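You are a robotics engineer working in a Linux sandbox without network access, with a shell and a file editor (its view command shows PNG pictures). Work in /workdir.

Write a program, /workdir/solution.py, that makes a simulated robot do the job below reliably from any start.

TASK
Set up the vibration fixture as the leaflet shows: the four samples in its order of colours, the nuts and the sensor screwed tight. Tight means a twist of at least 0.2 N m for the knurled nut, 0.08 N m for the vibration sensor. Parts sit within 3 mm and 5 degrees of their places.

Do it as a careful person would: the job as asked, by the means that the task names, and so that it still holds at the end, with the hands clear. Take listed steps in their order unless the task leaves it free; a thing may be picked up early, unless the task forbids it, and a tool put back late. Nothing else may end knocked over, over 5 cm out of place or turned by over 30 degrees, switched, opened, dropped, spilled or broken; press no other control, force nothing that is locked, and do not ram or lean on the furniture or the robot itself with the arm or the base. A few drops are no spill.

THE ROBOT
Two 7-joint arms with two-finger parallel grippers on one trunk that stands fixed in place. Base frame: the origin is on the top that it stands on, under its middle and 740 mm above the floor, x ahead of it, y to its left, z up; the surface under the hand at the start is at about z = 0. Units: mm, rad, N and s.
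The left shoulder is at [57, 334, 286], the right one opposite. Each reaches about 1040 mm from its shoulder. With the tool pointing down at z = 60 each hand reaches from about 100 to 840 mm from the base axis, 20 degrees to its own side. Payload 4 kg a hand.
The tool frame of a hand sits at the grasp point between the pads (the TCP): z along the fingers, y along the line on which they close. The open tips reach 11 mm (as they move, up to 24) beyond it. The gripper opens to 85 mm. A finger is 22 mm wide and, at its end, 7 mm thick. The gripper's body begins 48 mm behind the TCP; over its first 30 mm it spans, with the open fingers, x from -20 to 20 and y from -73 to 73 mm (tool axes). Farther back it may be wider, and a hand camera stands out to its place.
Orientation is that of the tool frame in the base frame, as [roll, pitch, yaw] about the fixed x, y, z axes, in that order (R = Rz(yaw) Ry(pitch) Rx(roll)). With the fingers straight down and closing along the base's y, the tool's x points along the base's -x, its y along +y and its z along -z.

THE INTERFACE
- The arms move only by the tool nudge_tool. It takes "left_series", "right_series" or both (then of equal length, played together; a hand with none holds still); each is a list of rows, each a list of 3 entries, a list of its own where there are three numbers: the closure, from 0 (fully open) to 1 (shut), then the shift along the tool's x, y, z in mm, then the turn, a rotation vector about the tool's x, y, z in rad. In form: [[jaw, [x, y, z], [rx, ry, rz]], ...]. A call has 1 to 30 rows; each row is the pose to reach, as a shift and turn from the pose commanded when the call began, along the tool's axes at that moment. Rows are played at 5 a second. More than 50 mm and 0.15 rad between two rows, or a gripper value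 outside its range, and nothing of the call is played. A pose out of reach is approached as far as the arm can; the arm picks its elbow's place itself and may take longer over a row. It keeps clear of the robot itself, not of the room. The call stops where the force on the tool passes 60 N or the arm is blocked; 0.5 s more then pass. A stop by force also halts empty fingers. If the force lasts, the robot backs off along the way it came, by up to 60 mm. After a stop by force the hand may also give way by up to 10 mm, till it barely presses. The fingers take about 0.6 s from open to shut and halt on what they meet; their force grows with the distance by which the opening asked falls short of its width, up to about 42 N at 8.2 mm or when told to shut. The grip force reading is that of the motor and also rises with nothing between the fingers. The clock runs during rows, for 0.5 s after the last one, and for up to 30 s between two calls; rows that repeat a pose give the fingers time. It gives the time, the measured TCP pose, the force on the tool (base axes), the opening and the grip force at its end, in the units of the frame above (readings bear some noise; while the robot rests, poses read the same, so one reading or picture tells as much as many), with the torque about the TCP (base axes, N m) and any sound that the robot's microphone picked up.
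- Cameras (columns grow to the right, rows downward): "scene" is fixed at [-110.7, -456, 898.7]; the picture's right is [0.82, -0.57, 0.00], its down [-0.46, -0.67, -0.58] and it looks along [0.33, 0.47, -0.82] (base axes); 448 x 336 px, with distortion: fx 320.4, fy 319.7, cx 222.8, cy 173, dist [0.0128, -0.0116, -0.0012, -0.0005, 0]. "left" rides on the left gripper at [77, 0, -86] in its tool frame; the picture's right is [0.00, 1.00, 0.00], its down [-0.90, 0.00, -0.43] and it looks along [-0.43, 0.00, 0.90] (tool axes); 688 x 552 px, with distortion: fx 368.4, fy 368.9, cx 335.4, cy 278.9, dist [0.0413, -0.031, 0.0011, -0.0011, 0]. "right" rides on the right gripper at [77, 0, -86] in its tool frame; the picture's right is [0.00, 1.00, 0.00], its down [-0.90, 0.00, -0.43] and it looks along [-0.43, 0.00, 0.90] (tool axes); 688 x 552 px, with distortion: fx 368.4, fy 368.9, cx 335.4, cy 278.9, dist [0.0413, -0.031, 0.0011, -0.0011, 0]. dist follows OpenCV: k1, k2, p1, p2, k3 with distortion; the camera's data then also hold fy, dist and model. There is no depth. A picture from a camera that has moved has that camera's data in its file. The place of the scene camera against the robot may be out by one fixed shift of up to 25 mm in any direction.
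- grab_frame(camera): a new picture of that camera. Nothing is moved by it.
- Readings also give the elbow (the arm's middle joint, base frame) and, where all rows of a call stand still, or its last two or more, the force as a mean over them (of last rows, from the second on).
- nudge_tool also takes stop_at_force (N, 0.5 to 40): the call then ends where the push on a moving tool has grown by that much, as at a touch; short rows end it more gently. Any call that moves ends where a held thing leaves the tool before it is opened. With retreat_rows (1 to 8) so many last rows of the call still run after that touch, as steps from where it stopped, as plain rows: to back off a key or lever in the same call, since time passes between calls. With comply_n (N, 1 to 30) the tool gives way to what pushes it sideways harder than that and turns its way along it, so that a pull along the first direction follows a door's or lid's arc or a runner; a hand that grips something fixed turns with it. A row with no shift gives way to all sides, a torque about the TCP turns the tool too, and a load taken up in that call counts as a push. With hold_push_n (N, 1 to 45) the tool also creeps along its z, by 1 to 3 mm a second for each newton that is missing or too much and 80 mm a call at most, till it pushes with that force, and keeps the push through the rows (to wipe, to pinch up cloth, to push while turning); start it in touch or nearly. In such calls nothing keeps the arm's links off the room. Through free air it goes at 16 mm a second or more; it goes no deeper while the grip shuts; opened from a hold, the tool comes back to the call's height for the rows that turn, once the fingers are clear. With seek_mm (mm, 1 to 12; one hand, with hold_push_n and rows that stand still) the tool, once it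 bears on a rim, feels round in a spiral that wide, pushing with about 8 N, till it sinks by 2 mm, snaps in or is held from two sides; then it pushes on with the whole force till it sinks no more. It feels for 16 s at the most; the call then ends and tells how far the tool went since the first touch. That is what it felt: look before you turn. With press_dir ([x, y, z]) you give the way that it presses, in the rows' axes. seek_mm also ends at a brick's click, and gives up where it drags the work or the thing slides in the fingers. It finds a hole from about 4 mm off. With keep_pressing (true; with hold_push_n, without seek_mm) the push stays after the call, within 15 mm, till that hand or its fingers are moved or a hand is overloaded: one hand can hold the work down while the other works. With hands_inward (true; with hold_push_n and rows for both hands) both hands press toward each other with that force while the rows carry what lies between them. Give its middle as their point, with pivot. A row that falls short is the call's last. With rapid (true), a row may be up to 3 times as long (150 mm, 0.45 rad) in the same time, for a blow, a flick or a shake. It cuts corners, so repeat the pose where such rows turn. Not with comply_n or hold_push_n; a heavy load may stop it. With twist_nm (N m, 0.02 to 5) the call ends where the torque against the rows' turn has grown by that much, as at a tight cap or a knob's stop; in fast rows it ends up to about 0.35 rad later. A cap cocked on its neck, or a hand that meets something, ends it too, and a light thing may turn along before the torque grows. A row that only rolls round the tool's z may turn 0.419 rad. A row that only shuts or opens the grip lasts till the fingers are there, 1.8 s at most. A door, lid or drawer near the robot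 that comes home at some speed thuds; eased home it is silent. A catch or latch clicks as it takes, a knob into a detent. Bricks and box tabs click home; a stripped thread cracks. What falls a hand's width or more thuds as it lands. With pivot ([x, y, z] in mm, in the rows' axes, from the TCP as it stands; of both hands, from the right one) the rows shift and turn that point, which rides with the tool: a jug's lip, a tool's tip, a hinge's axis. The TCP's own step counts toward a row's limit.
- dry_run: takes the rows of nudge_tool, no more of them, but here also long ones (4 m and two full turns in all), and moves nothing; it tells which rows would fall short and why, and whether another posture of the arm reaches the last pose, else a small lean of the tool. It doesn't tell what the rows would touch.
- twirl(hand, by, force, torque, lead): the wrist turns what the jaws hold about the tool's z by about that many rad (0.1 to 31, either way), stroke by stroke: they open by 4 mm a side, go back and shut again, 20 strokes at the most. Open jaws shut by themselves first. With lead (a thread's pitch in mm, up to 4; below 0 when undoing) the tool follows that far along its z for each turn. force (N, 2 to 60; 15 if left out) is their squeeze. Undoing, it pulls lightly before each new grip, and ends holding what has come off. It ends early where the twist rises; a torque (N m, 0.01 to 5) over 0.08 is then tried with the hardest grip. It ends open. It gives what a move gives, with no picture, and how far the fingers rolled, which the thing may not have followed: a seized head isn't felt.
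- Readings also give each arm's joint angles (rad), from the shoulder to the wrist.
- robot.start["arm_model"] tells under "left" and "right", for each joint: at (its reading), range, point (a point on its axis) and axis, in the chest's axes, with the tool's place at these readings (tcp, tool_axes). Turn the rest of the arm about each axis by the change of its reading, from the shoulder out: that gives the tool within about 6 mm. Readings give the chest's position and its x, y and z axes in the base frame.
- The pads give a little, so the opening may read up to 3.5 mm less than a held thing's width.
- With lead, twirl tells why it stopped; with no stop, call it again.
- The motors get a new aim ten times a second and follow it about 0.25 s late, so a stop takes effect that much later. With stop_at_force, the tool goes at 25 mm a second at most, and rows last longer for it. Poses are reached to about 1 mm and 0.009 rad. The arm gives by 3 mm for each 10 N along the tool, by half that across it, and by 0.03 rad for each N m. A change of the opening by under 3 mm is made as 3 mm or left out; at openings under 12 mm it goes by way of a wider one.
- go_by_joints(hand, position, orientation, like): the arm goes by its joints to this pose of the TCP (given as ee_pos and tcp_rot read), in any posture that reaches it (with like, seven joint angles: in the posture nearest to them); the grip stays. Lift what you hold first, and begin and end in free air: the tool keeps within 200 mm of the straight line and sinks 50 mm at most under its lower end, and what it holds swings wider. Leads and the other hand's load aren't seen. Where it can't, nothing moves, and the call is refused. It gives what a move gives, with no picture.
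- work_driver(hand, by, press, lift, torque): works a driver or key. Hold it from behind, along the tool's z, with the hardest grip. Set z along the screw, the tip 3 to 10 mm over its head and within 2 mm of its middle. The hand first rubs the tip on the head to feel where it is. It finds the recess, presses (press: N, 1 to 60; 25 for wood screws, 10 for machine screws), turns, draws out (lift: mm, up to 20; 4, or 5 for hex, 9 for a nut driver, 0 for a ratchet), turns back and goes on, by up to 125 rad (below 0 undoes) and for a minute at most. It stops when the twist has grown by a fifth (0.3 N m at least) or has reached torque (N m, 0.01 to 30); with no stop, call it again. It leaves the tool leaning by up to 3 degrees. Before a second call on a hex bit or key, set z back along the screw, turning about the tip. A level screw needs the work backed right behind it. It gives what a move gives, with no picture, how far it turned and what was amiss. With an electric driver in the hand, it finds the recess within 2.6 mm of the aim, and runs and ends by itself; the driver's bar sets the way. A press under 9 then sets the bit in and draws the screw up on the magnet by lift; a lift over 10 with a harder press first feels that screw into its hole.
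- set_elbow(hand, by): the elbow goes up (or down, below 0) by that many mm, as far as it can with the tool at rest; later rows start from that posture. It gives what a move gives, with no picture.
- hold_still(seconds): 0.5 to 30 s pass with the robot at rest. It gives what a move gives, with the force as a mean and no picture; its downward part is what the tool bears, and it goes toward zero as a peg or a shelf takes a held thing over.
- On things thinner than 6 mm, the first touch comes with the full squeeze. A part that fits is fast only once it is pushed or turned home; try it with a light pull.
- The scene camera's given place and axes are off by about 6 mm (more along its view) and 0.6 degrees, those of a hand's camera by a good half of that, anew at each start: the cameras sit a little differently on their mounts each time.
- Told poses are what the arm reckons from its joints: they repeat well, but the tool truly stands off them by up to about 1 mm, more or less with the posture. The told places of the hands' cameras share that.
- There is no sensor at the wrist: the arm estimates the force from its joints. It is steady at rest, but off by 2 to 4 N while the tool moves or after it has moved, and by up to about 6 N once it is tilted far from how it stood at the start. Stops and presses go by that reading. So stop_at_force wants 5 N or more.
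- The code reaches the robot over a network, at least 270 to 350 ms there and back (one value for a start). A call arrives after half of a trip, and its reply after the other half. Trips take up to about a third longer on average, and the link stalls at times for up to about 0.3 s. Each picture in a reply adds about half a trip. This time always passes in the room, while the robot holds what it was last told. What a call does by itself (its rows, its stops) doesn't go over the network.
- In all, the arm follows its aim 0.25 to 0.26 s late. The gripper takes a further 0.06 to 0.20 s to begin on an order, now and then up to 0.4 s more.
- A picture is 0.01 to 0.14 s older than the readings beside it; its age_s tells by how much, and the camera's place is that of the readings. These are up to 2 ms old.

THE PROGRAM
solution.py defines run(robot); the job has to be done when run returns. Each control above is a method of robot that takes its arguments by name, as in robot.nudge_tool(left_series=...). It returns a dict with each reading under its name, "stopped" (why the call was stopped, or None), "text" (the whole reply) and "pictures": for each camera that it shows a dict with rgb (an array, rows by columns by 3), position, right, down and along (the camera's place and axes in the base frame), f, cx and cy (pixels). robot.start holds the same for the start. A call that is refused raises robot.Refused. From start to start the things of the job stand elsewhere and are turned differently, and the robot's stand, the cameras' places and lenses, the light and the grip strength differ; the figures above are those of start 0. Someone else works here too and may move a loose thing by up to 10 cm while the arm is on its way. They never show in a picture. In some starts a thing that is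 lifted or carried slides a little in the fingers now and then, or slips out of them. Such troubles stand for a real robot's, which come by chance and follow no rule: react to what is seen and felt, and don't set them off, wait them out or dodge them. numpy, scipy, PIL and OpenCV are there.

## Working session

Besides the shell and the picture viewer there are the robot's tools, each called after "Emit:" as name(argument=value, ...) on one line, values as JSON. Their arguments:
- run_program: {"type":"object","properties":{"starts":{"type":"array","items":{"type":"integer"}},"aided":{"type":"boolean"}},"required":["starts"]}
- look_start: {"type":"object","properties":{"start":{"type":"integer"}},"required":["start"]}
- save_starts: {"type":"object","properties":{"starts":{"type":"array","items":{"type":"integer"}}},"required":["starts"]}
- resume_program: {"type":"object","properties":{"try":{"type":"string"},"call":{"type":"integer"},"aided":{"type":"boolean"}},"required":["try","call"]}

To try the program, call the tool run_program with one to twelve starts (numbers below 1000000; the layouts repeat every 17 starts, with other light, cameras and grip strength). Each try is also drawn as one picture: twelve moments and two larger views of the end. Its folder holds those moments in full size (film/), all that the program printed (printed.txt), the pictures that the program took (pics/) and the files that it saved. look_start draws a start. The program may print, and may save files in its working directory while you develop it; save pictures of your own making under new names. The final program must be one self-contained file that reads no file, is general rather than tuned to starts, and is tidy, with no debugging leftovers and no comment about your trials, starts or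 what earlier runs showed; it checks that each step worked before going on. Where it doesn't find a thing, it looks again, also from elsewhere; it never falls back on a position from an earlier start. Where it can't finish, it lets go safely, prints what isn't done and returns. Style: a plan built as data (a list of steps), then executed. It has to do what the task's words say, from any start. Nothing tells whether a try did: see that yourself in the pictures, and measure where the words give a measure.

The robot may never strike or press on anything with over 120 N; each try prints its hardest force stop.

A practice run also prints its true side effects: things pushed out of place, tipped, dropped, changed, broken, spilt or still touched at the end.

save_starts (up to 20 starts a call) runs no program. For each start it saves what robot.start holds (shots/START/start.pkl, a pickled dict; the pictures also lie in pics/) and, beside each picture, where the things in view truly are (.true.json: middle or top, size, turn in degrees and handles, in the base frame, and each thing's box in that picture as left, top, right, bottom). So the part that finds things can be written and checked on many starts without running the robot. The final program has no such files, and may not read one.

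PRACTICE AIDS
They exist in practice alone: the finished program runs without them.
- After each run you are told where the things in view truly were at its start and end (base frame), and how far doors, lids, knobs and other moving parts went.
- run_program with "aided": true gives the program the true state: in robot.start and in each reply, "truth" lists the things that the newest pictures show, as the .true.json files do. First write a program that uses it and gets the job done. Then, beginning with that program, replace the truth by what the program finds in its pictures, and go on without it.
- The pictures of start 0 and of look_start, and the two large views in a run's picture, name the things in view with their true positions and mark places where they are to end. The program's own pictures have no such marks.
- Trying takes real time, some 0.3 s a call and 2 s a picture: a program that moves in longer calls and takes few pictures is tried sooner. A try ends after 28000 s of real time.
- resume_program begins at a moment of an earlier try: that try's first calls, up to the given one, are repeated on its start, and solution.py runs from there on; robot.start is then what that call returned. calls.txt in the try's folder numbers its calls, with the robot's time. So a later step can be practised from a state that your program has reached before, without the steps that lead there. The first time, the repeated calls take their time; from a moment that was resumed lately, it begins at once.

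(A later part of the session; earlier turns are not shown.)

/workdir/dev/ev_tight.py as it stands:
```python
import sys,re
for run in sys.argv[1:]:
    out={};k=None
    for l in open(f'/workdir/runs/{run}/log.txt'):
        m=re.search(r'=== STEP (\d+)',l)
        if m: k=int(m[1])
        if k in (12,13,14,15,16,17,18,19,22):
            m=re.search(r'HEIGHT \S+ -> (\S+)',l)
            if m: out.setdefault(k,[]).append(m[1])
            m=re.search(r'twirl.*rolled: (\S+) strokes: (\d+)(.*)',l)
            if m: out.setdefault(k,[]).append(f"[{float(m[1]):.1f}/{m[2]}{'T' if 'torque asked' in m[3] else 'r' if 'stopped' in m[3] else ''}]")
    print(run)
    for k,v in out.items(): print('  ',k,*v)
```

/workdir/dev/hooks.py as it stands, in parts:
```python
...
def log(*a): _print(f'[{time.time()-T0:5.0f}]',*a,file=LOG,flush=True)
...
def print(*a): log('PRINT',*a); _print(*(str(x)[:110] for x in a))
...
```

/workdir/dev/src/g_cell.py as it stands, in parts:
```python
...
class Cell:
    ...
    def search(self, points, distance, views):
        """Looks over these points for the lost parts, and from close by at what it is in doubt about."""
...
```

```bash
cd /workdir; L=runs/023_start42/log.txt; sed -n '/STEP 23/,$p' $L | grep -v "fit PLATE\|sure" | sed 's/q \[[^]]*\]//; s/ M \[[^]]*\]//' | cut -c1-190 | head -50; echo; L=runs/023_start12/log.txt; sed -n '/STEP 23/,$p' $L | grep -v "fit PLATE\|sure" | sed 's/q \[[^]]*\]//; s/ M \[[^]]*\]//' | cut -c1-150 | tail -22; python3 dev/ev_tight.py 023_start14 023_start12 023_start40 023_start42 | grep -v "^   1[2-5]" | cut -c1-300
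```

```text
[ 2233] === STEP 23 tag call 976
[ 2234]   move cost 1.3 stop False 0s
[ 2234] > take left tag [ 245. -228.   30.] grip 1
[ 2237] 978 nudge r22  t=2114 [ 516.8 -365.9  410.9] F [-1.7  0.8 -0.3] w 84.8  
[ 2239] 979 nudge r11  t=2117 [ 288.5 -720.6  409.7] F [-1.2  0.8  0.2] w 84.8  
[ 2242] 981 nudge l22  t=2123 [345.1 -42.3 409.5] F [ 0.4  1.8 -0.4] w 85.2  
[ 2245] 982 nudge l12  t=2128 [ 247.7 -227.2  120.6] F [ 0.4  1.5 -2.5] w 85.2  
[ 2245] 983 PIC 217 left
[ 2246]     fit TAG_IN_HOLDER [ 0.6  -0.36  0.  ] [0.   0.   0.64] 0.73
[ 2246]     fit TAG_IN_HOLDER [ 0.58 -0.4   0.  ] [ 0.    0.   -2.65] 0.74
[ 2247] 984 nudge l2  t=2131 [ 247.6 -227.2  121.4] F [ 0.4  1.6 -2.4] w 17.6 q  
[ 2249] 985 nudge l14 {'stop_at_force': 10.0} t=2135 [ 245.  -226.7   57.1] F [0.9 1.6 0. ] w 17.6  
[ 2249] 986 PIC 218 left
[ 2249]     fit TAG_IN_HOLDER [ 0.24 -0.18 -0.05] [ 0.    0.   -0.17] 0.88
[ 2251] 987 nudge l2  t=2137 [ 245.  -226.9   57. ] F [ 0.3  0.7 -0.5] w 2.8 q  
[ 2253] 988 nudge l6  t=2139 [ 244.9 -226.4  122.3] F [-0.8  0.7 -0.3] w 2.8 q  
[ 2254] 989 PIC 219 left
[ 2254]     fit TAG [ 0.54 -0.04 -0.01] [-0.01  0.57  0.04] 0.91
[ 2254]     fit TAG [-0.01 -0.01  1.42] [-0.03  0.25  0.06] 0.79
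[ 2254]   HOLD [-0.59 -0.04 -0.21] [ 0.01  0.57 -0.04] true-est lot tag [-0.27 -0.98  0.39] tilt 0
[ 2258] 991 nudge l10  t=2142 [159.4  48.7 100.6] F [ 0.9  0.1 -0.7] w 2.8  
[ 2258] > line_up 
[ 2259] 992 PIC 220 left
[ 2259]     fit TAG [-0.    0.13 -0.02] [ 0.02  0.07 -0.15] 0.91
[ 2259]     fit TAG [ 0.08  0.14 -0.22] [ 0.02  0.12 -0.16] 0.90
[ 2259]   HOLD [-0.59  0.09 -0.18] [-0.01  0.64  0.11] true-est lot tag [-1.08 -0.08  0.26] tilt 1
[ 2260] 993 nudge l2  t=2144 [159.6  49.1  84.5] F [ 0.  -0.5 -0.8] w 2.8 q  
[ 2261] 994 PIC 221 left
[ 2261]     fit TAG [ 0.03 -0.08 -0.01] [ 0.04 -0.06 -0.  ] 0.94
[ 2261]     fit TAG [ 0.07 -0.08 -0.14] [ 0.04 -0.03 -0.  ] 0.97
[ 2261]   HOLD [-0.62  0.01 -0.17] [-0.04  0.57  0.11] true-est lot tag [-0.64 -0.62  0.27] tilt 1
[ 2262] 995 nudge l1  t=2146 [159.6  49.3  85.7] F [ 1.5 -1.2 -1.5] w 3.6 q  
[ 2263] > recover 
[ 2264] 997 nudge l2  t=2148 [159.6  48.8  86.8] F [ 1.5 -0.4 -1.6] w 0.0 q  
[ 2266] 998 nudge l4 {'stop_at_force': 15} t=2150 [159.4  48.8 106.4] F [-0.1  0.5 -2.5] w 0.0 q  
[ 2267] 999 nudge l4  t=2152 [159.8  48.7 151.6] F [-1.   1.  -0.3] w 0.0 q  
[ 2268] 1000 nudge l2  t=2153 [159.9  48.6 151.2] F [-1.   1.  -0.2] w 84.8 q  
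[ 2269] 1002 nudge l4  t=2155 [169.6  35.2 223.1] F [ 0.3  0.4 -1. ] w 84.8 q  
[ 2270] 1003 PIC 222 left
[ 2270]   SEARCH [('tag', None)]
[ 2273] 1005 nudge l22  t=2162 [347.6 504.  319.4] F [ 1.5  0.5 -2. ] w 84.8  
[ 2274] 1006 nudge l6  t=2164 [211.1 626.8 319.7] F [-0.1  0.6 -0.5] w 84.8 q  
[ 2275] 1007 set_e  {'hand': 'left', 'by': 11.1918258375822} t=2166 [210.9 626.9 319.6] F [ 0.7  0.3 -2.1] w 84.8  
[ 2276] 1008 PIC 223 left
[ 2279] 1010 nudge l22  t=2173 [ 414.7 -135.6  346. ] F [ 0.2  0.  -1.1] w 84.8  
[ 2280] 1011 nudge l2  t=2175 [ 399.4 -180.6  344.9] F [-0.4  1.4  0. ] w 84.8 q  
[ 2281] 1012 PIC 224 left
[ 2284] 1014 nudge l22  t=2182 [360.  613.1 409.2] F [-1.  -1.2 -1.4] w 84.8  
[ 2285] 1015 nudge l4  t=2183 [291.7 719.9 408.6] F [-1.7 -0.4 -0.5] w 84.8 q  
[ 2288] 1017 nudge r22  t=2189 [230.9 -17.6 411.8] F [-2.5  2.   0.5] w 84.8  

[ 2586]     fit TAG [ 0.16 -0.09 -0.53] [-0.04  0.07  0.07] 0.97
[ 2586]   HOLD [-0.08 -0.33  0.01] [ 0.03  0.54 -0.14] true-est lot tag [-0.6   0.05 -0.1 ] tilt 1
[ 2588] 1065 nudge r2  t=2362 [210.2   0.7  85.3] F [-1.7  0.3  0.7] w 2.7 q  
[ 2589] 1066 PIC 238 right
[ 2589]     fit TAG [ 0.03 -0.05  0.  ] [-0.1   0.01  0.1 ] 0.79
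[ 2589]     fit TAG [ 0.16 -0.06 -0.61] [-0.1   0.27  0.11] 0.87
[ 2589]   HOLD [-0.11 -0.38  0.01] [ 0.13  0.54 -0.24] true-est lot tag [-0.04 -0.18  0.01] tilt 1
[ 2591] 1067 nudge r1  t=2363 [210.3   0.7  84.6] F [-2.1  0.2  0.6] w 2.7 q  
[ 2594] 1068 nudge r7 {'stop_at_force': 7.0} t=2366 [210.3  -0.1  67.3] F [-1.6  1.   1.2] w 2.7   stopped in row 7 (right hand): the force on the too
[ 2595] 1069 nudge r2  t=2367 [210.3   0.1  67.3] F [-1.5  1.3  0.6] w 8.0 q  
[ 2595] > leave 
[ 2596] 1070 nudge r3 {'stop_at_force': 15} t=2368 [210.8   0.7  81.6] F [-2.2 -0.9 -0.1] w 8.0 q  
[ 2597] 1071 nudge r3  t=2370 [210.    0.5 135.2] F [-1.2  0.2 -1.5] w 8.0 q  
[ 2598] 1072 nudge r2  t=2372 [210.    0.5 135. ] F [-3.1 -0.7 -0.2] w 85.2 q  
[ 2600] 1073 PIC 239 right
[ 2600] > confirm 
[ 2600]     fit TAG [ 0.05 -0.2  -0.24] [ 0.18 -0.31 -0.31] 0.75
[ 2600] PRINT ALL DONE
[ 2600] === END
[ 2600] > recover 
[ 2604] 1075 nudge r22  t=2378 [ 448.  -472.9  409.3] F [-1.8 -1.8  0.6] w 85.2  
[ 2606] 1076 nudge r8  t=2381 [ 289.2 -720.6  408.7] F [-1.7  1.1 -1.2] w 85.2  
023_start14
   16 0.09 0.13 [0.8/2T] -0.03 [0.0/2T] -0.03
   17 -0.01 0.04 [3.0/2] -0.09 [0.4/2T] -0.07 [0.4/2T] -0.09
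   18 -0.00 0.28 [1.1/2T] 0.15 [3.0/3] 0.08 [3.0/2] 0.16 [0.0/2T] 0.17
   19 0.09 0.29 [3.0/2] -0.02 [3.0/3] -0.06 [0.3/2T] -0.03 [3.0/3] -0.07 [0.3/2T] 0.02
   22 0.22 0.42 [3.0/2] 0.03 [3.0/2] -0.30 [0.5/2T] -0.38 [0.2/2T] -0.33
023_start12
   16 -0.03 -0.03 [0.8/2T] -0.06 [0.1/2T] -0.03
   17 -0.05 -0.13 [3.0/2] -0.20 [3.0/2] -0.16 [3.0/2] -0.19 [0.3/2T] -0.16 [3.0/3] -0.18 [0.3/2T] -0.21
   18 -0.23 -0.05 [3.0/2] -0.20 [3.0/2] -0.16 [3.0/3] -0.13 [0.0/2T] -0.09 [0.0/2T] -0.10
   19 0.10 -0.05 [3.0/2] -0.26 [0.0/2T] -0.24 [1.0/4T] -0.23
   22 0.50 0.69 [3.0/2] 0.28 [3.0/2] 0.02 [3.0/2] -0.29 [0.9/2T] -0.21 [0.2/2T] -0.19
023_start40
   16 0.26 0.38 [0.8/2T] 0.23 [0.4/2T] 0.23
   17 0.37 0.12 [0.2/2T] 0.06 [0.4/2T] 0.12
   18 -0.08 -0.27 [0.5/2T] -0.37 [0.5/2T] -0.48
   19 0.03 -0.26 [1.2/3T] -0.66 [0.0/2T] -0.59
   22 0.48 1.00 [3.0/2] 0.47 [3.0/2] -0.04 [1.2/3T] -0.18 [0.0/2T] -0.18
023_start42
   16 -0.40 -0.07 [0.6/2T] -0.29 [0.0/2T] -0.25
   17 0.19 0.05 [0.0/2T] 0.11 [0.3/2T] 0.06
   18 -0.45 -0.05 [1.6/3T] -0.35 [0.4/2T] -0.33
   19 0.60 0.44 [2.5/3T] 0.11 [0.0/2T] 0.14
   22 0.10 0.47 [3.0/2] 0.15 [1.7/3T] -0.15 [0.2/2T] 0.02
```

```bash
cd /workdir && cat > dev/ev_drops.py <<'E'
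import sys,re,glob,numpy as np
n=0
for f in sorted(glob.glob('/workdir/runs/*/log.txt')):
    t0=None; takes=0; out=[]; last=None; hz=0
    for l in open(f):
        m=re.search(r'> take (\w+) (.*?) \[',l)
        if m: what=m[2]; t0=None; takes+=1; hz=None; state='open'
        m=re.search(r'nudge [lr](\d+) .*t=(\d+) \[([^]]*)\].* w (\S+)',l)
        if m:
            t=int(m[2]); p=np.array(m[3].split(),float); last=(t,p)
        if 'HOLD' in l and takes:
            z=float(re.search(r'HOLD \[([^]]*)\]',l)[1].split()[2])
            if hz is None: t0=last; 
            if abs(z-(hz or 0))>2: out.append(f'slide {what} {z-(hz or 0):+.1f} after {last[0]-t0[0]}s {np.linalg.norm(last[1]-t0[1]):.0f}mm')
            hz=z
        if 'PRINT' in l and 'left the tool' in l:
            out.append(f'DROP {what} '+('in lift' if t0 is None else f'after {last[0]-t0[0]}s {np.linalg.norm(last[1]-t0[1]):.0f}mm at {last[1]}'))
    print(f.split('/')[-2],takes,'; '.join(out))
E
python3 dev/ev_drops.py
```

```text
017_start15 17 
017_start16 14 DROP nut in lift; DROP nut after 2s 72mm at [422.1  74.5 149.3]Traceback (most recent call last):
  File "/workdir/dev/ev_drops.py", line 12, in <module>
    z=float(re.search(r'HOLD \[([^]]*)\]',l)[1].split()[2])
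            ~~~~~~~~~~~~~~~~~~~~~~~~~~~~~~~~^^^
TypeError: 'NoneType' object is not subscriptable
```

```bash
cd /workdir; ls; ls dev dev/src; wc -l dev/src/*.py; cat dev/build.sh
```

```text
dev
pics
runs
shots
solution.py
start0
dev:
base.py
build.sh
cal0.pkl
cal0.py
ed.py
ev_bars.py
ev_drops.py
ev_plan.py
ev_plate.py
ev_samples.py
ev_samples2.py
ev_spot.py
ev_tight.py
g0.py
hooks.py
lefts.png
lib.py
m1.png
m2.png
m3.png
mont.py
resume.py
resume_data.py
scenes.png
sf.py
sf2.py
src
src_013b
src_016
t.py
t2.py
t3.py
t4.py
t5.py
t6.py
t7.py
t8.py
tab.py
tl.py
x_bias.py
x_rare.py
x_steps.py
x_survey.py

dev/src:
a_geometry.py
b_body.py
c_shapes.py
d_vision.py
e_arm.py
f_parts.py
g_cell.py
h_handling.py
i_job.py
   179 dev/src/a_geometry.py
   127 dev/src/b_body.py
   158 dev/src/c_shapes.py
   332 dev/src/d_vision.py
   265 dev/src/e_arm.py
   161 dev/src/f_parts.py
   255 dev/src/g_cell.py
   278 dev/src/h_handling.py
   342 dev/src/i_job.py
  2097 total
#!/bin/bash
# usage: build.sh [extra files]
cd /workdir; cat dev/src/*.py "$@" > solution.py; python3 -c "import ast;ast.parse(open('solution.py').read())" && wc -l solution.py
```

```bash
cd /workdir; cat dev/src/i_job.py
```

```text
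# ---------------------------------------------------------------------------------------------
# Fitting parts
# ---------------------------------------------------------------------------------------------

@dataclass(eq=False)
class Seat:
    """A part's place on the fixture."""
    kind: str
    pose: np.ndarray            # in the plate's frame
    depth: float                # how far above its place the part first meets the fixture
    pitch: float = 0.0          # of its thread
    torque: float = 0.0
    guided: bool = True         # whether the fixture holds the part all round
    base: "Seat" = None         # the part that it sits on, if that is a better guide than the plate
    part: Part = None

    def way(self, tool):
        """The poses that the tool goes through, from the seat outwards."""
        turned_on = [tool @ about(z=angle) for angle in (1.6, 0.8) if self.pitch]
        return [*turned_on, tool, shift(z=self.depth + 20) @ tool]


def seat_in(view, seat):
    """The seat's pose as this very picture shows it."""
    arm, cell = view.arm, view.arm.cell
    screens = [] if arm.load is None else placed(view.tool @ arm.hold, arm.load.shape.boxes)
    base = seat.base and seat.base.part
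    plate, support = fit_edges([view], PLATE, cell.plate, (1.2, 1.2, 0.6, 0.003, 0.003, 0.008), cell.plate[:3, :3],
                               screens + cell.part_boxes())
    plate = plate if support > 0.4 else cell.plate
    if base:
        pose, support = fit_edges([view], base.shape, plate @ seat.base.pose, (0.4, 0.4, 0.1, 0, 0, 0.02),
                                  screens=screens + cell.part_boxes(but=[base]))
        plate = pose @ inv(seat.base.pose) if support > 0.4 else plate
    return plate @ seat.pose


def offset_from_seat(view, seat, guess, spread):
    """Finds the seat's part near `guess`, a pose relative to the seat. Gives the seat's pose and that offset."""
    cell, home = view.arm.cell, seat_in(view, seat)
    pose, support = fit_edges([view], seat.part.shape, home @ guess, spread, home[:3, :3],
                              cell.screens() + cell.part_boxes(but=[seat.part]))
    if support < 0.4:
        raise Trouble(f"the {seat.kind} can't be seen in its place")
    return home, inv(home) @ pose


def line_up(arm, seat, like):
    """Brings the held part just over its seat. Gives the tool's pose with the part at home."""
    for attempt in range(4):
        home = seat_in(look_at_load(arm), seat) @ like @ inv(arm.hold)
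        distance, angle = gap(arm.hold, arm.grip.hold)
        if distance > arm.load.slack or angle > 0.2:
            raise Trouble(f"the {seat.kind} has slid in the fingers")
        error = (origin(home) - origin(arm.aim))[:2]
        arm.line(shift(z=seat.depth + 3) @ home, step=8.0)
        if attempt and norm(error) < 1:
            break
    return home


def bring(cell, seat):
    """Brings a part to just over the seat. Gives the arm, and the turn of the part that it counts on."""
    arm = fetch(cell, seat)
    like = at_seat(arm, arm.load, seat)[arm.grip].like
    arm.travel(*seat.way(cell.plate @ seat.pose @ like @ inv(arm.hold))[::-1])
    return arm, like


def leave(arm):
    """Takes the open hand up from a seat. Gives its view of it."""
    arm.rise(135)
    arm.set_opening(FULL_OPENING)
    return arm.look()


def confirm(cell, seat, views):
    """Makes sure that the part is in its seat, if need be by more looks. If it is not, it counts as lost."""
    part = seat.part
    guess = inv(cell.plate @ seat.pose) @ part.pose
    for index in range(3):
        if index == len(views):
            views.append(cell.view_of(origin(part.pose), 200, unlike=views))
        with suppress(Trouble):
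            _, offset = offset_from_seat(views[index], seat, guess, (1.5, 1.5, 0.7, 0.01, 0.01, 0.01))
            distance, angle = gap(guess, offset)
            if distance < 2.8 and angle < 0.08:
                part.fitted = True
                return
    part.lose()
    seat.part = None
    raise Trouble(f"the {seat.kind} is not in its place")


def sits_true(arm, seat, like):
    """With the held part on its seat, its height is known, and so the camera tells well where it is."""
    view = arm.look()
    home = seat_in(view, seat) @ like
    pose, support = fit_edges([view], arm.load.shape, home, (2.5, 0.5, 0.1, 0.004, 0.01, 0.008), home[:3, :3])
    if support > 0.4:
        arm.hold = inv(view.tool) @ pose
    return support > 0.4 and gap(home, pose)[0] < 1.7


def goes_home(arm, seat, like, feel):
    """Lowers the held part onto its seat, if so asked feeling for the way in, and tells whether it is at home."""
    home = line_up(arm, seat, like)
    arm.line(shift(z=seat.depth - 3) @ home, shift(z=-2.5) @ home, step=3.0, stop_at_force=TOUCH)
    if feel and seat.guided and origin(arm.tool)[2] - origin(home)[2] >= 4:
        arm.feel_for_hole()
    if origin(arm.tool)[2] - origin(home)[2] < (4 if seat.guided else 8):
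        if seat.guided or sits_true(arm, seat, like):
            return True
    arm.line(shift(z=seat.depth + 8) @ home, step=5.0, stop_at_force=15)
    return False


def put_in(cell, seat):
    if seat.part:
        return confirm(cell, seat, [])
    arm, like = bring(cell, seat)
    if not any(goes_home(arm, seat, like, feel=attempt > 0) for attempt in range(5)):
        raise Trouble(f"the {seat.kind} does not go home")
    seat.part = arm.load
    let_go(arm, arm.grip.width + 5)
    seat.part.pose = cell.plate @ seat.pose @ like
    confirm(cell, seat, [leave(arm)])


# ---------------------------------------------------------------------------------------------
# Screwing
# ---------------------------------------------------------------------------------------------

class Screwing:
    """A hand at a threaded part. Heights are above the seat; angles count clockwise from the hand's first pose."""

    def __init__(self, arm, seat, part, home, height):
        self.arm, self.seat, self.height, self.angle = arm, seat, height, 0.0
        self.axis, self.hold = origin(home), next(grip for grip in part.grips if grip.fits)
        self.yaw = station(arm.aim)[3]
        angles = np.arange(-22, 23) * 0.2
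        tools = np.array([self.tool(angle, 0) for angle in angles])
        centres, radii = hand_balls(self.hold.width + 9)
        around = [other for other in arm.cell.parts if other.fitted] + [part]
        things = arm.cell.walls() + arm.cell.part_boxes(but=around) + arm.robot_around(at_rest=False)
        rolls = np.unwrap(postures(arm.side, tools)[0][:, len(SWIVELS) // 2, 6])
        rolls += arm.read("joint angles")[6] - rolls[22]
        barred = angles[(clearance(apply(tools, centres), radii, things) < 6) | (np.abs(rolls) > 2.3)]
        self.last = min(barred[barred > 0], default=4.6) - 0.2
        self.first = max(max(barred[barred < 0], default=-4.6) + 0.2, self.last - 4.2)

    def tool(self, angle, height):
        above = height + origin(inv(self.hold.hold))[2]
        return shift(*self.axis) @ shift(z=above) @ pointing_down(self.yaw - angle)

    def roll(self, angle, sink=0.0, **options):
        count = int(abs(angle) / 0.38) + 1
        shares = np.r_[np.arange(1, count + 1) / count, 1][:, None]
        stopped = self.arm.play(self.arm.aim @ frame(shares * (0, 0, sink), shares * (0, 0, angle)), **options)
        self.follow(self.angle + angle / (1 + stopped))
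        return stopped

    def follow(self, about_here):
        self.angle = about_here + wrap(self.yaw - station(self.arm.aim)[3] - about_here)

    def measure(self):
        home, offset = offset_from_seat(self.arm.look(), self.seat, shift(z=self.height), (0.1, 0.1, 1.5, 0, 0, 0))
        self.axis, self.height = origin(home), origin(offset)[2]
        self.seat.part.pose = self.arm.cell.plate @ self.seat.pose @ shift(z=self.height)

    def wind_back(self):
        """Opens, turns back, and sets the hand by the part as the camera shows it now."""
        self.arm.set_opening(self.hold.width + 9)
        self.roll(self.first - self.angle)
        self.arm.ease_elbow()
        self.measure()
        if gap(self.arm.aim, self.tool(self.angle, self.height))[0] > 0.7:
            self.arm.line(self.tool(self.angle, self.height))

    def run_down(self, gap_left):
        stopped = False
        for _ in range(20):
            self.wind_back()
            if self.height < (2.5 if stopped else gap_left + 0.2):
                return
            sink = min(self.height - gap_left, (self.last - self.angle) * self.seat.pitch / (2 * PI))
            self.arm.set_opening(self.hold.width - 3)
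            stopped = self.roll(2 * PI * sink / self.seat.pitch, sink, twist_nm=0.5)
            self.height -= sink
        raise Trouble(f"the {self.seat.kind} does not run down its thread")

    def twist(self, torque, squeeze):
        """Turns on by one stroke. Tells whether the twist rose to this torque, and whether the part went down."""
        before = self.height
        reply = self.arm.skill("twirl", by=min(self.last - self.first, 3.0), force=squeeze, torque=torque,
                               lead=self.seat.pitch)
        self.follow(self.first + 1.5)
        self.wind_back()
        return "torque asked" in reply["text"], before - self.height > 0.25 * self.seat.pitch


def start_thread(cell, seat):
    arm, like = bring(cell, seat)
    for attempt in range(4):
        home = line_up(arm, seat, like)
        arm.line(shift(z=seat.depth - 5) @ home, step=1.5, stop_at_force=TOUCH)
        if attempt % 2:
            arm.feel_for_hole()
        hand = Screwing(arm, seat, arm.load, home @ arm.hold, seat.depth)
        hand.roll(hand.last, hold_push_n=TOUCH)
        hand.height = origin(arm.tool)[2] - origin(home)[2]
        if hand.height < seat.depth - 1.8 or arm.line(shift(z=10) @ arm.aim, step=1.5, stop_at_force=TOUCH + 3):
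            seat.part = arm.load
            let_go(arm, arm.grip.width + 9)
            return hand
        hand.roll(-hand.angle)
    raise Trouble(f"the {seat.kind} does not take its thread")


def reach_for(cell, seat):
    """Brings an open hand round the part that is on this thread."""
    part = seat.part
    found = {arm: at_seat(arm, part, seat) for arm in cell.arms.values()}
    _, arm, grip, _ = cheapest(found, found)
    if arm is None:
        raise NoWay(f"no hand can get at the {seat.kind}")
    height = origin(inv(cell.plate @ seat.pose) @ part.pose)[2]
    tool = cell.plate @ seat.pose @ shift(z=height) @ found[arm][grip].like @ inv(grip.hold)
    arm.travel(shift(z=35) @ tool, tool)
    arm.set_opening(grip.width + 12)
    hand = Screwing(arm, seat, part, cell.plate @ seat.pose, height)
    hand.measure()
    if arm.line(hand.tool(0, hand.height + 20), hand.tool(0, hand.height), step=5.0, stop_at_force=TOUCH + 3):
        raise Trouble(f"the fingers met something on their way to the {seat.kind}")
    return hand


def screw_on(cell, seat):
    """Starts the part on its thread and runs it down to just short of its seat."""
    hand = reach_for(cell, seat) if seat.part else start_thread(cell, seat)
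    hand.run_down(0.6)
    seat.part.fitted = True
    leave(hand.arm)


def snug(cell, seat):
    """Turns the part on till a light grip slips on it."""
    hand = reach_for(cell, seat)
    hand.wind_back()
    for _ in range(6):
        _, sank = hand.twist(0.08, squeeze=9)
        if not sank:
            return leave(hand.arm)
    raise Trouble(f"the {seat.kind} does not come to bear")


def tighten(cell, seat):
    """The arm feels a twist only roughly, so the part has to stand well over its torque twice without going down.
    Each time that the hardest grip has left it where it was, a smaller margin will do."""
    hand, stood, idle = reach_for(cell, seat), 0, 0
    hand.wind_back()
    for _ in range(12):
        rose, sank = hand.twist(max(1.25 * seat.torque + 0.08 - 0.02 * idle, seat.torque + 0.03), squeeze=45)
        stood, idle = (rose, 0) if sank else (stood + rose, idle + 1)
        if stood >= 2 and hand.height < 1:
            return leave(hand.arm)
    raise Trouble(f"the {seat.kind} does not come tight on its seat")


# ---------------------------------------------------------------------------------------------
# The job
# ---------------------------------------------------------------------------------------------

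TRIES = 8


def plan(colours):
    """The leaflet's steps, each an action and the seat that it is about. A bar rocks on the samples and
    squeezes them out if it is clamped alone, so all nuts are run down, and all are snug, before any is tightened."""
    rows = (STUD_U, -STUD_U)
    saddles = [Seat("saddle", shift(u, 0, 10) @ ASIDE, STUD_TOP) for u in rows]
    samples = [Seat(f"{colour} sample", shift(0.4, v, 22.7), 22, guided=False) for colour, v in zip(colours, VEES)]
    bars = [Seat("bar", shift(u, 0, 37.7) @ ASIDE, STUD_TOP - 31.7) for u in rows]
    nuts = [Seat("nut", shift(u, v, 51.0), STUD_TOP - 43.5, pitch=1.25, torque=0.2) for u, v in STUDS]
    block_seat = Seat("block", shift(*BLOCK_AT, 10) @ ASIDE, 12)
    sensor_seat = Seat("sensor", shift(*BLOCK_AT, 32.6), 7.4, pitch=0.8, torque=0.08, base=block_seat)
    tag_seat = Seat("tag", shift(*SLOT_AT, 22.5) @ ASIDE, 15)
    return [*((put_in, seat) for seat in saddles + samples + bars),
            *((action, seat) for action in (screw_on, snug, tighten) for seat in nuts),
            (put_in, block_seat), (screw_on, sensor_seat), (tighten, sensor_seat), (put_in, tag_seat)]


def get_bearings(cell):
    """Finds the plate, calibrates the cameras, reads the leaflet and finds the parts. Gives the colours' order."""
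    for arm in cell.arms.values():
        arm.rise(385)
    views = cell.find_plate()
    cell.find_leaflet(views)
    for arm in sorted(cell.arms.values(), key=lambda arm: arm.parked):
        views += cell.calibrate_camera(arm)
    colours = cell.read_leaflet(views)
    cell.search(cell.table_points(), 440, views)
    return colours


def persist(cell, action, *arguments):
    """Does something, clearing up and starting it anew after each mishap."""
    for attempt in range(TRIES):
        try:
            if attempt:
                recover(cell)
            return action(cell, *arguments)
        except Trouble as trouble:
            print(f"Mishap: {trouble}")
    raise Trouble(f"{TRIES} tries have failed")


def stand_clear(cell):
    """Lets go of whatever is held and takes the hands away."""
    with suppress(Trouble):
        recover(cell)
    for arm in cell.arms.values():
        with suppress(Trouble):
            if arm.load is not None:
                arm.line(shift(z=-origin(arm.aim)[2]) @ arm.aim, step=5.0, stop_at_force=TOUCH)
                let_go(arm, arm.opening + 8)
                back_off(arm)
            arm.park()


def run(robot):
    cell, steps = Cell(robot), None
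    try:
        steps = plan(persist(cell, get_bearings))
        while steps:
            persist(cell, *steps[0])
            steps.pop(0)
        print("The fixture is set up.")
    except Trouble as trouble:
        left = "everything" if steps is None else ", ".join(f"{action.__name__} {seat.kind}" for action, seat in steps)
        print(f"Given up, as {trouble}. Not done: {left}.")
    stand_clear(cell)
```

```bash
cd /workdir; cat dev/src/h_handling.py
```

```text
# ---------------------------------------------------------------------------------------------
# Choosing grips
# ---------------------------------------------------------------------------------------------

Reach = namedtuple("Reach", "cost like opening")
Reach.__doc__ = "How an arm gets at a part in some grip: the turn of the part that it counts on, and how wide it opens."
Move = namedtuple("Move", "cost arm grip stop", defaults=(np.inf, None, None, None))
Move.__doc__ = "A way to take a part, with the pose to put it down in if it can't go to its seat at once."
REGRIP_COST = 6.0


def way_out(tool):
    """From a part on the table: straight up, then back along the fingers."""
    return [tool, shift(z=20) @ tool, shift(z=20) @ tool @ shift(z=-45)]


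def reaches(arm, part, pose, grips, way, things, margins):
    """The best Reach for each of the grips in which the arm can follow its way from the part at this pose."""
    things, found = things + arm.robot_around(), {}
    open_centres, open_radii = hand_balls(FULL_OPENING)
    for grip in grips:
        tools = pose @ part.likes @ inv(grip.hold)
        hands = [hand_balls(grip.width + margin) for margin in margins]
        usable = (tools[:, 2, 2] < -0.38) & ((apply(tools, hands[-1][0])[..., 2] - hands[-1][1]).min(1) > 1)
        if not usable.any():
            continue
        likes, tools = part.likes[usable], tools[usable]
        ways = np.stack(way(tools), 1)
        cost = grip.cost + 0.15 * arm.roll_to(tools) + arm.strain(ways.reshape(-1, 4, 4)).reshape(len(tools), -1).max(1)
        for tool in arm.failed:
            near = inv(tool) @ tools
            cost += (norm(origin(near), axis=1) < 35) * (2 + 3 * (norm(turn_of(near), axis=1) < 0.3))
        dense = np.concatenate((ways, (ways[:, 1:] + ways[:, :-1]) / 2), 1)
        when_open = clearance(apply(ways[:, -1], open_centres), open_radii, things, 12.0) - 3
        for extra, (margin, (centres, radii)) in enumerate(zip(margins, hands)):
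            balls = apply(dense, centres)
            room = np.minimum(clearance(balls, radii, things, 9.0).min(1), when_open)
            clear = (room > 1.5) & ((balls[..., 2] - radii).min((1, 2)) > 1)
            total = np.where(clear, cost + extra + 3 * (1 - room / 9) ** 2, np.inf)
            if total.min() < (found[grip].cost if grip in found else np.inf):
                found[grip] = Reach(total.min(), likes[total.argmin()], grip.width + margin)
    return found


def on_table(arm, part, pose, grips):
    return reaches(arm, part, pose, grips, way_out, arm.cell.obstacles(but=[part]), (15, 8))


def at_seat(arm, part, seat):
    """The grips that fit a part are made to pass close by the samples, so these are left out of account."""
    samples = [other for other in arm.cell.parts if other.fitted and "sample" in other.name]
    return reaches(arm, part, arm.cell.plate @ seat.pose, [grip for grip in part.grips if grip.fits], seat.way,
                   arm.cell.obstacles(but=[part, *samples]), (5,))


def cheapest(starts, ends):
    """The best Move between two places, from the arms' reaches at each."""
    return min((Move(starts[arm][grip].cost + ends[arm][grip].cost + 0.7 * (arm is not arm.cell.working), arm, grip)
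                for arm in starts for grip in starts[arm] if grip in ends[arm]), key=lambda move: move.cost, default=Move())


def free_poses(cell, part, rests):
    """For one open place on the table after another, the ways in which the part could lie there."""
    points, things = cell.table_points(), cell.obstacles(but=[part]) + MAST + column("left") + column("right")
    room = clearance(points[:, None], 0.0, things, 200.0)
    cost = norm(points - origin(cell.plate), axis=1) - 4 * room.clip(max=110) + 2 * (190 - points[:, 0]).clip(0)
    cost[(room < 40) | ~cell.on_table(points, part.shape.radius + 60)] = np.inf
    while np.isfinite(cost.min()):
        spot = points[cost.argmin()]
        poses = [shift(*spot[:2]) @ about(z=yaw) @ rest for rest in rests
                 for yaw in part.turns(rest)[::1 + len(part.turns(rest)) // 7]]
        yield [pose for pose in poses if clearance(apply(pose, part.shape.skin), 0.0, things) > 15]
        cost[norm(points - spot, axis=1) < 90] = np.inf


def by_stops(cell, part, starts, ends):
    """The first Move of the best way to the seat on which the part is put down and taken anew, up to three times."""
    grips = {arm: {*sorted(found, key=lambda grip: found[grip].cost)[:4], *ends[arm],
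                   *(grip for grip in part.grips if grip.cost < 1 or part.handled and grip.cost < 2)}
             for arm, found in starts.items()}
    rests = [rest for rest in part.rests if origin(rest)[2] < 30]
    poses, stops, best = [], [], Move()
    for count, more in enumerate(itertools.islice(free_poses(cell, part, rests), 12), 1):
        poses += more
        stops += [{arm: on_table(arm, part, pose, grips[arm]) for arm in starts} for pose in more]
        onward = np.array([cheapest(stop, ends).cost for stop in stops])
        hops = np.array([[cheapest(stop, other).cost for other in stops] for stop in stops]) + REGRIP_COST
        for _ in range(2 * bool(stops)):
            onward = np.minimum(onward, (hops + onward).min(1))
        for pose, stop, rest_of_way in zip(poses, stops, onward):
            move = cheapest(starts, stop)
            if move.cost + REGRIP_COST + rest_of_way < best.cost:
                best = move._replace(cost=move.cost + REGRIP_COST + rest_of_way, stop=pose)
        if count >= 2 and best.cost < 5 * count:
            break
    return best


def next_move(cell, seat):
    """The part to take for this seat, and how."""
    parts = cell.at_hand(seat.kind)
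    for awkward in (False, True):
        options = []
        for part in parts:
            grips = pinches(part) if awkward else part.grips
            starts = {arm: on_table(arm, part, part.pose, grips) for arm in cell.arms.values()}
            ends = {arm: at_seat(arm, part, seat) for arm in starts}
            if any(starts.values()) and any(ends.values()):
                options.append((cheapest(starts, ends), part, starts, ends))
        for move, part, starts, ends in sorted(options, key=lambda option: option[0].cost):
            if move.cost > REGRIP_COST + 5:
                move = min(move, by_stops(cell, part, starts, ends), key=lambda move: move.cost)
            if move.arm:
                return part, move
    for part in parts:
        part.pose = None
    raise NoWay(f"no hand can get at the {seat.kind}")


# ---------------------------------------------------------------------------------------------
# Taking parts and putting them down
# ---------------------------------------------------------------------------------------------

TOUCH = 7.0


def holds(arm, grip):
    return -4.5 < arm.opening - grip.width < 2.5


def look_at_load(arm):
    """Finds how the held part sits in the fingers now, and gives the view. One picture tells the distance poorly,
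    so the part is taken either to have kept its height or to have slid straight down."""
    if not holds(arm, arm.grip):
        raise Trouble(f"the {arm.load.name} does not sit in the fingers")
    view = arm.look()
    axes, known = about(z=station(view.tool)[3])[:3, :3], view.tool @ arm.hold
    fitted = partial(fit_edges, [view], arm.load.shape, axes=axes)
    pose, support = fitted(known, (1.0, 0.5, 0.1, 0.004, 0.02, 0.008))
    merit = support - 0.04 * norm(origin(pose) - origin(known))
    slips = [(0, 0), *itertools.product((4, 9), (0, -0.1, 0.1))][:None if merit < 0.63 else 1]
    slid, slid_support = max((fitted(moved_to(frame(turn=pitch * axes[:, 1]) @ known, origin(known) - (0, 0, drop)),
                                     (0.2, 0.5, 2.5, 0.004, 0.04, 0.008)) for drop, pitch in slips),
                             key=lambda one: one[1])
    if origin(slid)[2] < origin(known)[2] - 1.5 and slid_support > merit - 0.03:
        pose, support = fitted(slid, (1.0, 0.5, 0.1, 0.004, 0.02, 0.008))
    if support < 0.4:
        raise Trouble(f"the {arm.load.name} can't be made out in the fingers")
    arm.hold = inv(view.tool) @ pose
    return view


def approach(arm, part, grip):
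    """Brings the hand over the part and makes sure of its pose. Gives the grip's pose and the opening for it."""
    cell = arm.cell
    for _ in range(3):
        reach = on_table(arm, part, part.pose, [grip]).get(grip)
        if reach is None:
            raise Trouble(f"the {part.name} can't be taken as planned")
        low, above, hover = way_out(part.pose @ reach.like @ inv(grip.hold))
        arm.travel(hover, above, low)
        view, known = arm.look(), cell.lost()
        cell.review(view, part)
        if cell.lost() != known:
            cell.search_nearby([view])
        if part.pose is None:
            break
        tool = min(part.pose @ part.likes @ inv(grip.hold), key=lambda tool: gap(tool, low)[1])
        if gap(tool, low)[0] > 15:
            break
        if gap(tool, low)[1] < 0.3 and gap(arm.tool, hover)[0] < 5:
            return tool, reach.opening
    raise Trouble(f"the {part.name} is no longer where it was")


def take(arm, part, grip):
    tool, opening = approach(arm, part, grip)
    low, above, hover = way_out(tool)
    arm.set_opening(opening)
    deeper = shift(z=-1.0 if origin(part.pose)[2] < THIN else 0.0)
    blocked = arm.line(hover, above, deeper @ low, step=5.0, stop_at_force=TOUCH + 3)
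    view = arm.look()
    pose, support = fit_edges([view], part.seen_as, part.pose, (1.5, 1.5, 0.2, 0, 0, 0.015))
    offset = origin(inv(view.tool) @ (pose if support > 0.45 else part.pose)) - origin(grip.hold)
    behind_mast = hidden(view.eye, origin(part.pose)[None], MAST, 3.0).all()
    if not blocked and (support > 0.45 or behind_mast) and norm(offset) < 5:
        arm.set_opening(0)
    if arm.closure < 1 or not holds(arm, grip):
        arm.set_opening(opening)
        arm.failed.append(low)
        part.lose()
        raise Trouble(f"the {part.name} was not between the fingers as it should be")
    if part.seen_as is not part.shape:
        arm.cell.holder, part.seen_as = part.pose, part.shape
    arm.load, arm.grip, arm.hold = part, grip, shift(*offset * (1, 0, 1)) @ grip.hold
    part.pose, part.handled = None, True
    arm.line(above, hover, step=12.0)
    look_at_load(arm)


def let_go(arm, opening):
    part, arm.load = arm.load, None
    part.pose = arm.tool @ arm.hold
    arm.set_opening(opening)


def back_off(arm):
    """Takes the hand away from whatever it is at, and opens it."""
    if origin(arm.tool)[2] < 125:
        if arm.opening > FULL_OPENING * (1 - arm.closure) + 1.5:
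            arm.set_opening(arm.opening + 6)
        _, above, hover = way_out(arm.aim)
        with suppress(NoWay):
            if arm.line(above, step=5.0, stop_at_force=15):
                raise Trouble(f"the {arm.side} hand is caught")
            arm.line(hover, step=12.0)
    if arm.closure:
        arm.set_opening(FULL_OPENING)


def put_down(arm, pose):
    part, grip = arm.load, arm.grip
    reach = on_table(arm, part, pose, [grip]).get(grip)
    if reach is None:
        raise NoWay(f"the {part.name} can't be put down as planned")
    arm.travel(*way_out(pose @ reach.like @ inv(arm.hold))[::-1])
    with suppress(Trouble):
        look_at_load(arm)
    low, above, hover = way_out(pose @ reach.like @ inv(arm.hold))
    arm.line(hover, above, shift(z=-2) @ low, step=5.0, stop_at_force=TOUCH)
    let_go(arm, reach.opening)
    part.pose = pose
    back_off(arm)


def put_aside(arm):
    """Puts the held part down on the first open place where that can be done, if there is one."""
    part = arm.load
    for rests in (part.rests[:1], part.rests[1:]):
        for poses in itertools.islice(free_poses(arm.cell, part, [rest for rest in rests if origin(rest)[2] < 30]), 8):
            found = [(reach.cost, pose) for pose in poses for reach in on_table(arm, part, pose, [arm.grip]).values()]
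            if found:
                with suppress(NoWay):
                    return put_down(arm, min(found, key=lambda one: one[0])[1])


def fetch(cell, seat):
    """Gets a part for the seat into a hand, in a grip in which it can be fitted. Gives the arm."""
    for arm in cell.arms.values():
        if arm.load is not None:
            if not arm.grip.fits:
                raise NoWay(f"there is no place to put the {arm.load.name} down")
            return arm
    for _ in range(4):
        if any(part.last_seen is not None for part in cell.lost()):
            cell.search_nearby()
        part, move = next_move(cell, seat)
        take(move.arm, part, move.grip)
        if move.stop is None:
            return move.arm
        put_down(move.arm, move.stop)
    raise Trouble(f"the {seat.kind} does not come into a good grip")


def recover(cell):
    """After a mishap: takes the hands clear, and empties them if that can be done."""
    for arm in cell.arms.values():
        if arm.load is not None:
            arm.set_opening(0)
            if arm.opening < 1.5:
                arm.load.last_seen, arm.load = origin(arm.tool @ arm.hold), None
            else:
                arm.rise(130)
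                put_aside(arm)
        if arm is cell.working and arm.load is None:
            back_off(arm)
```

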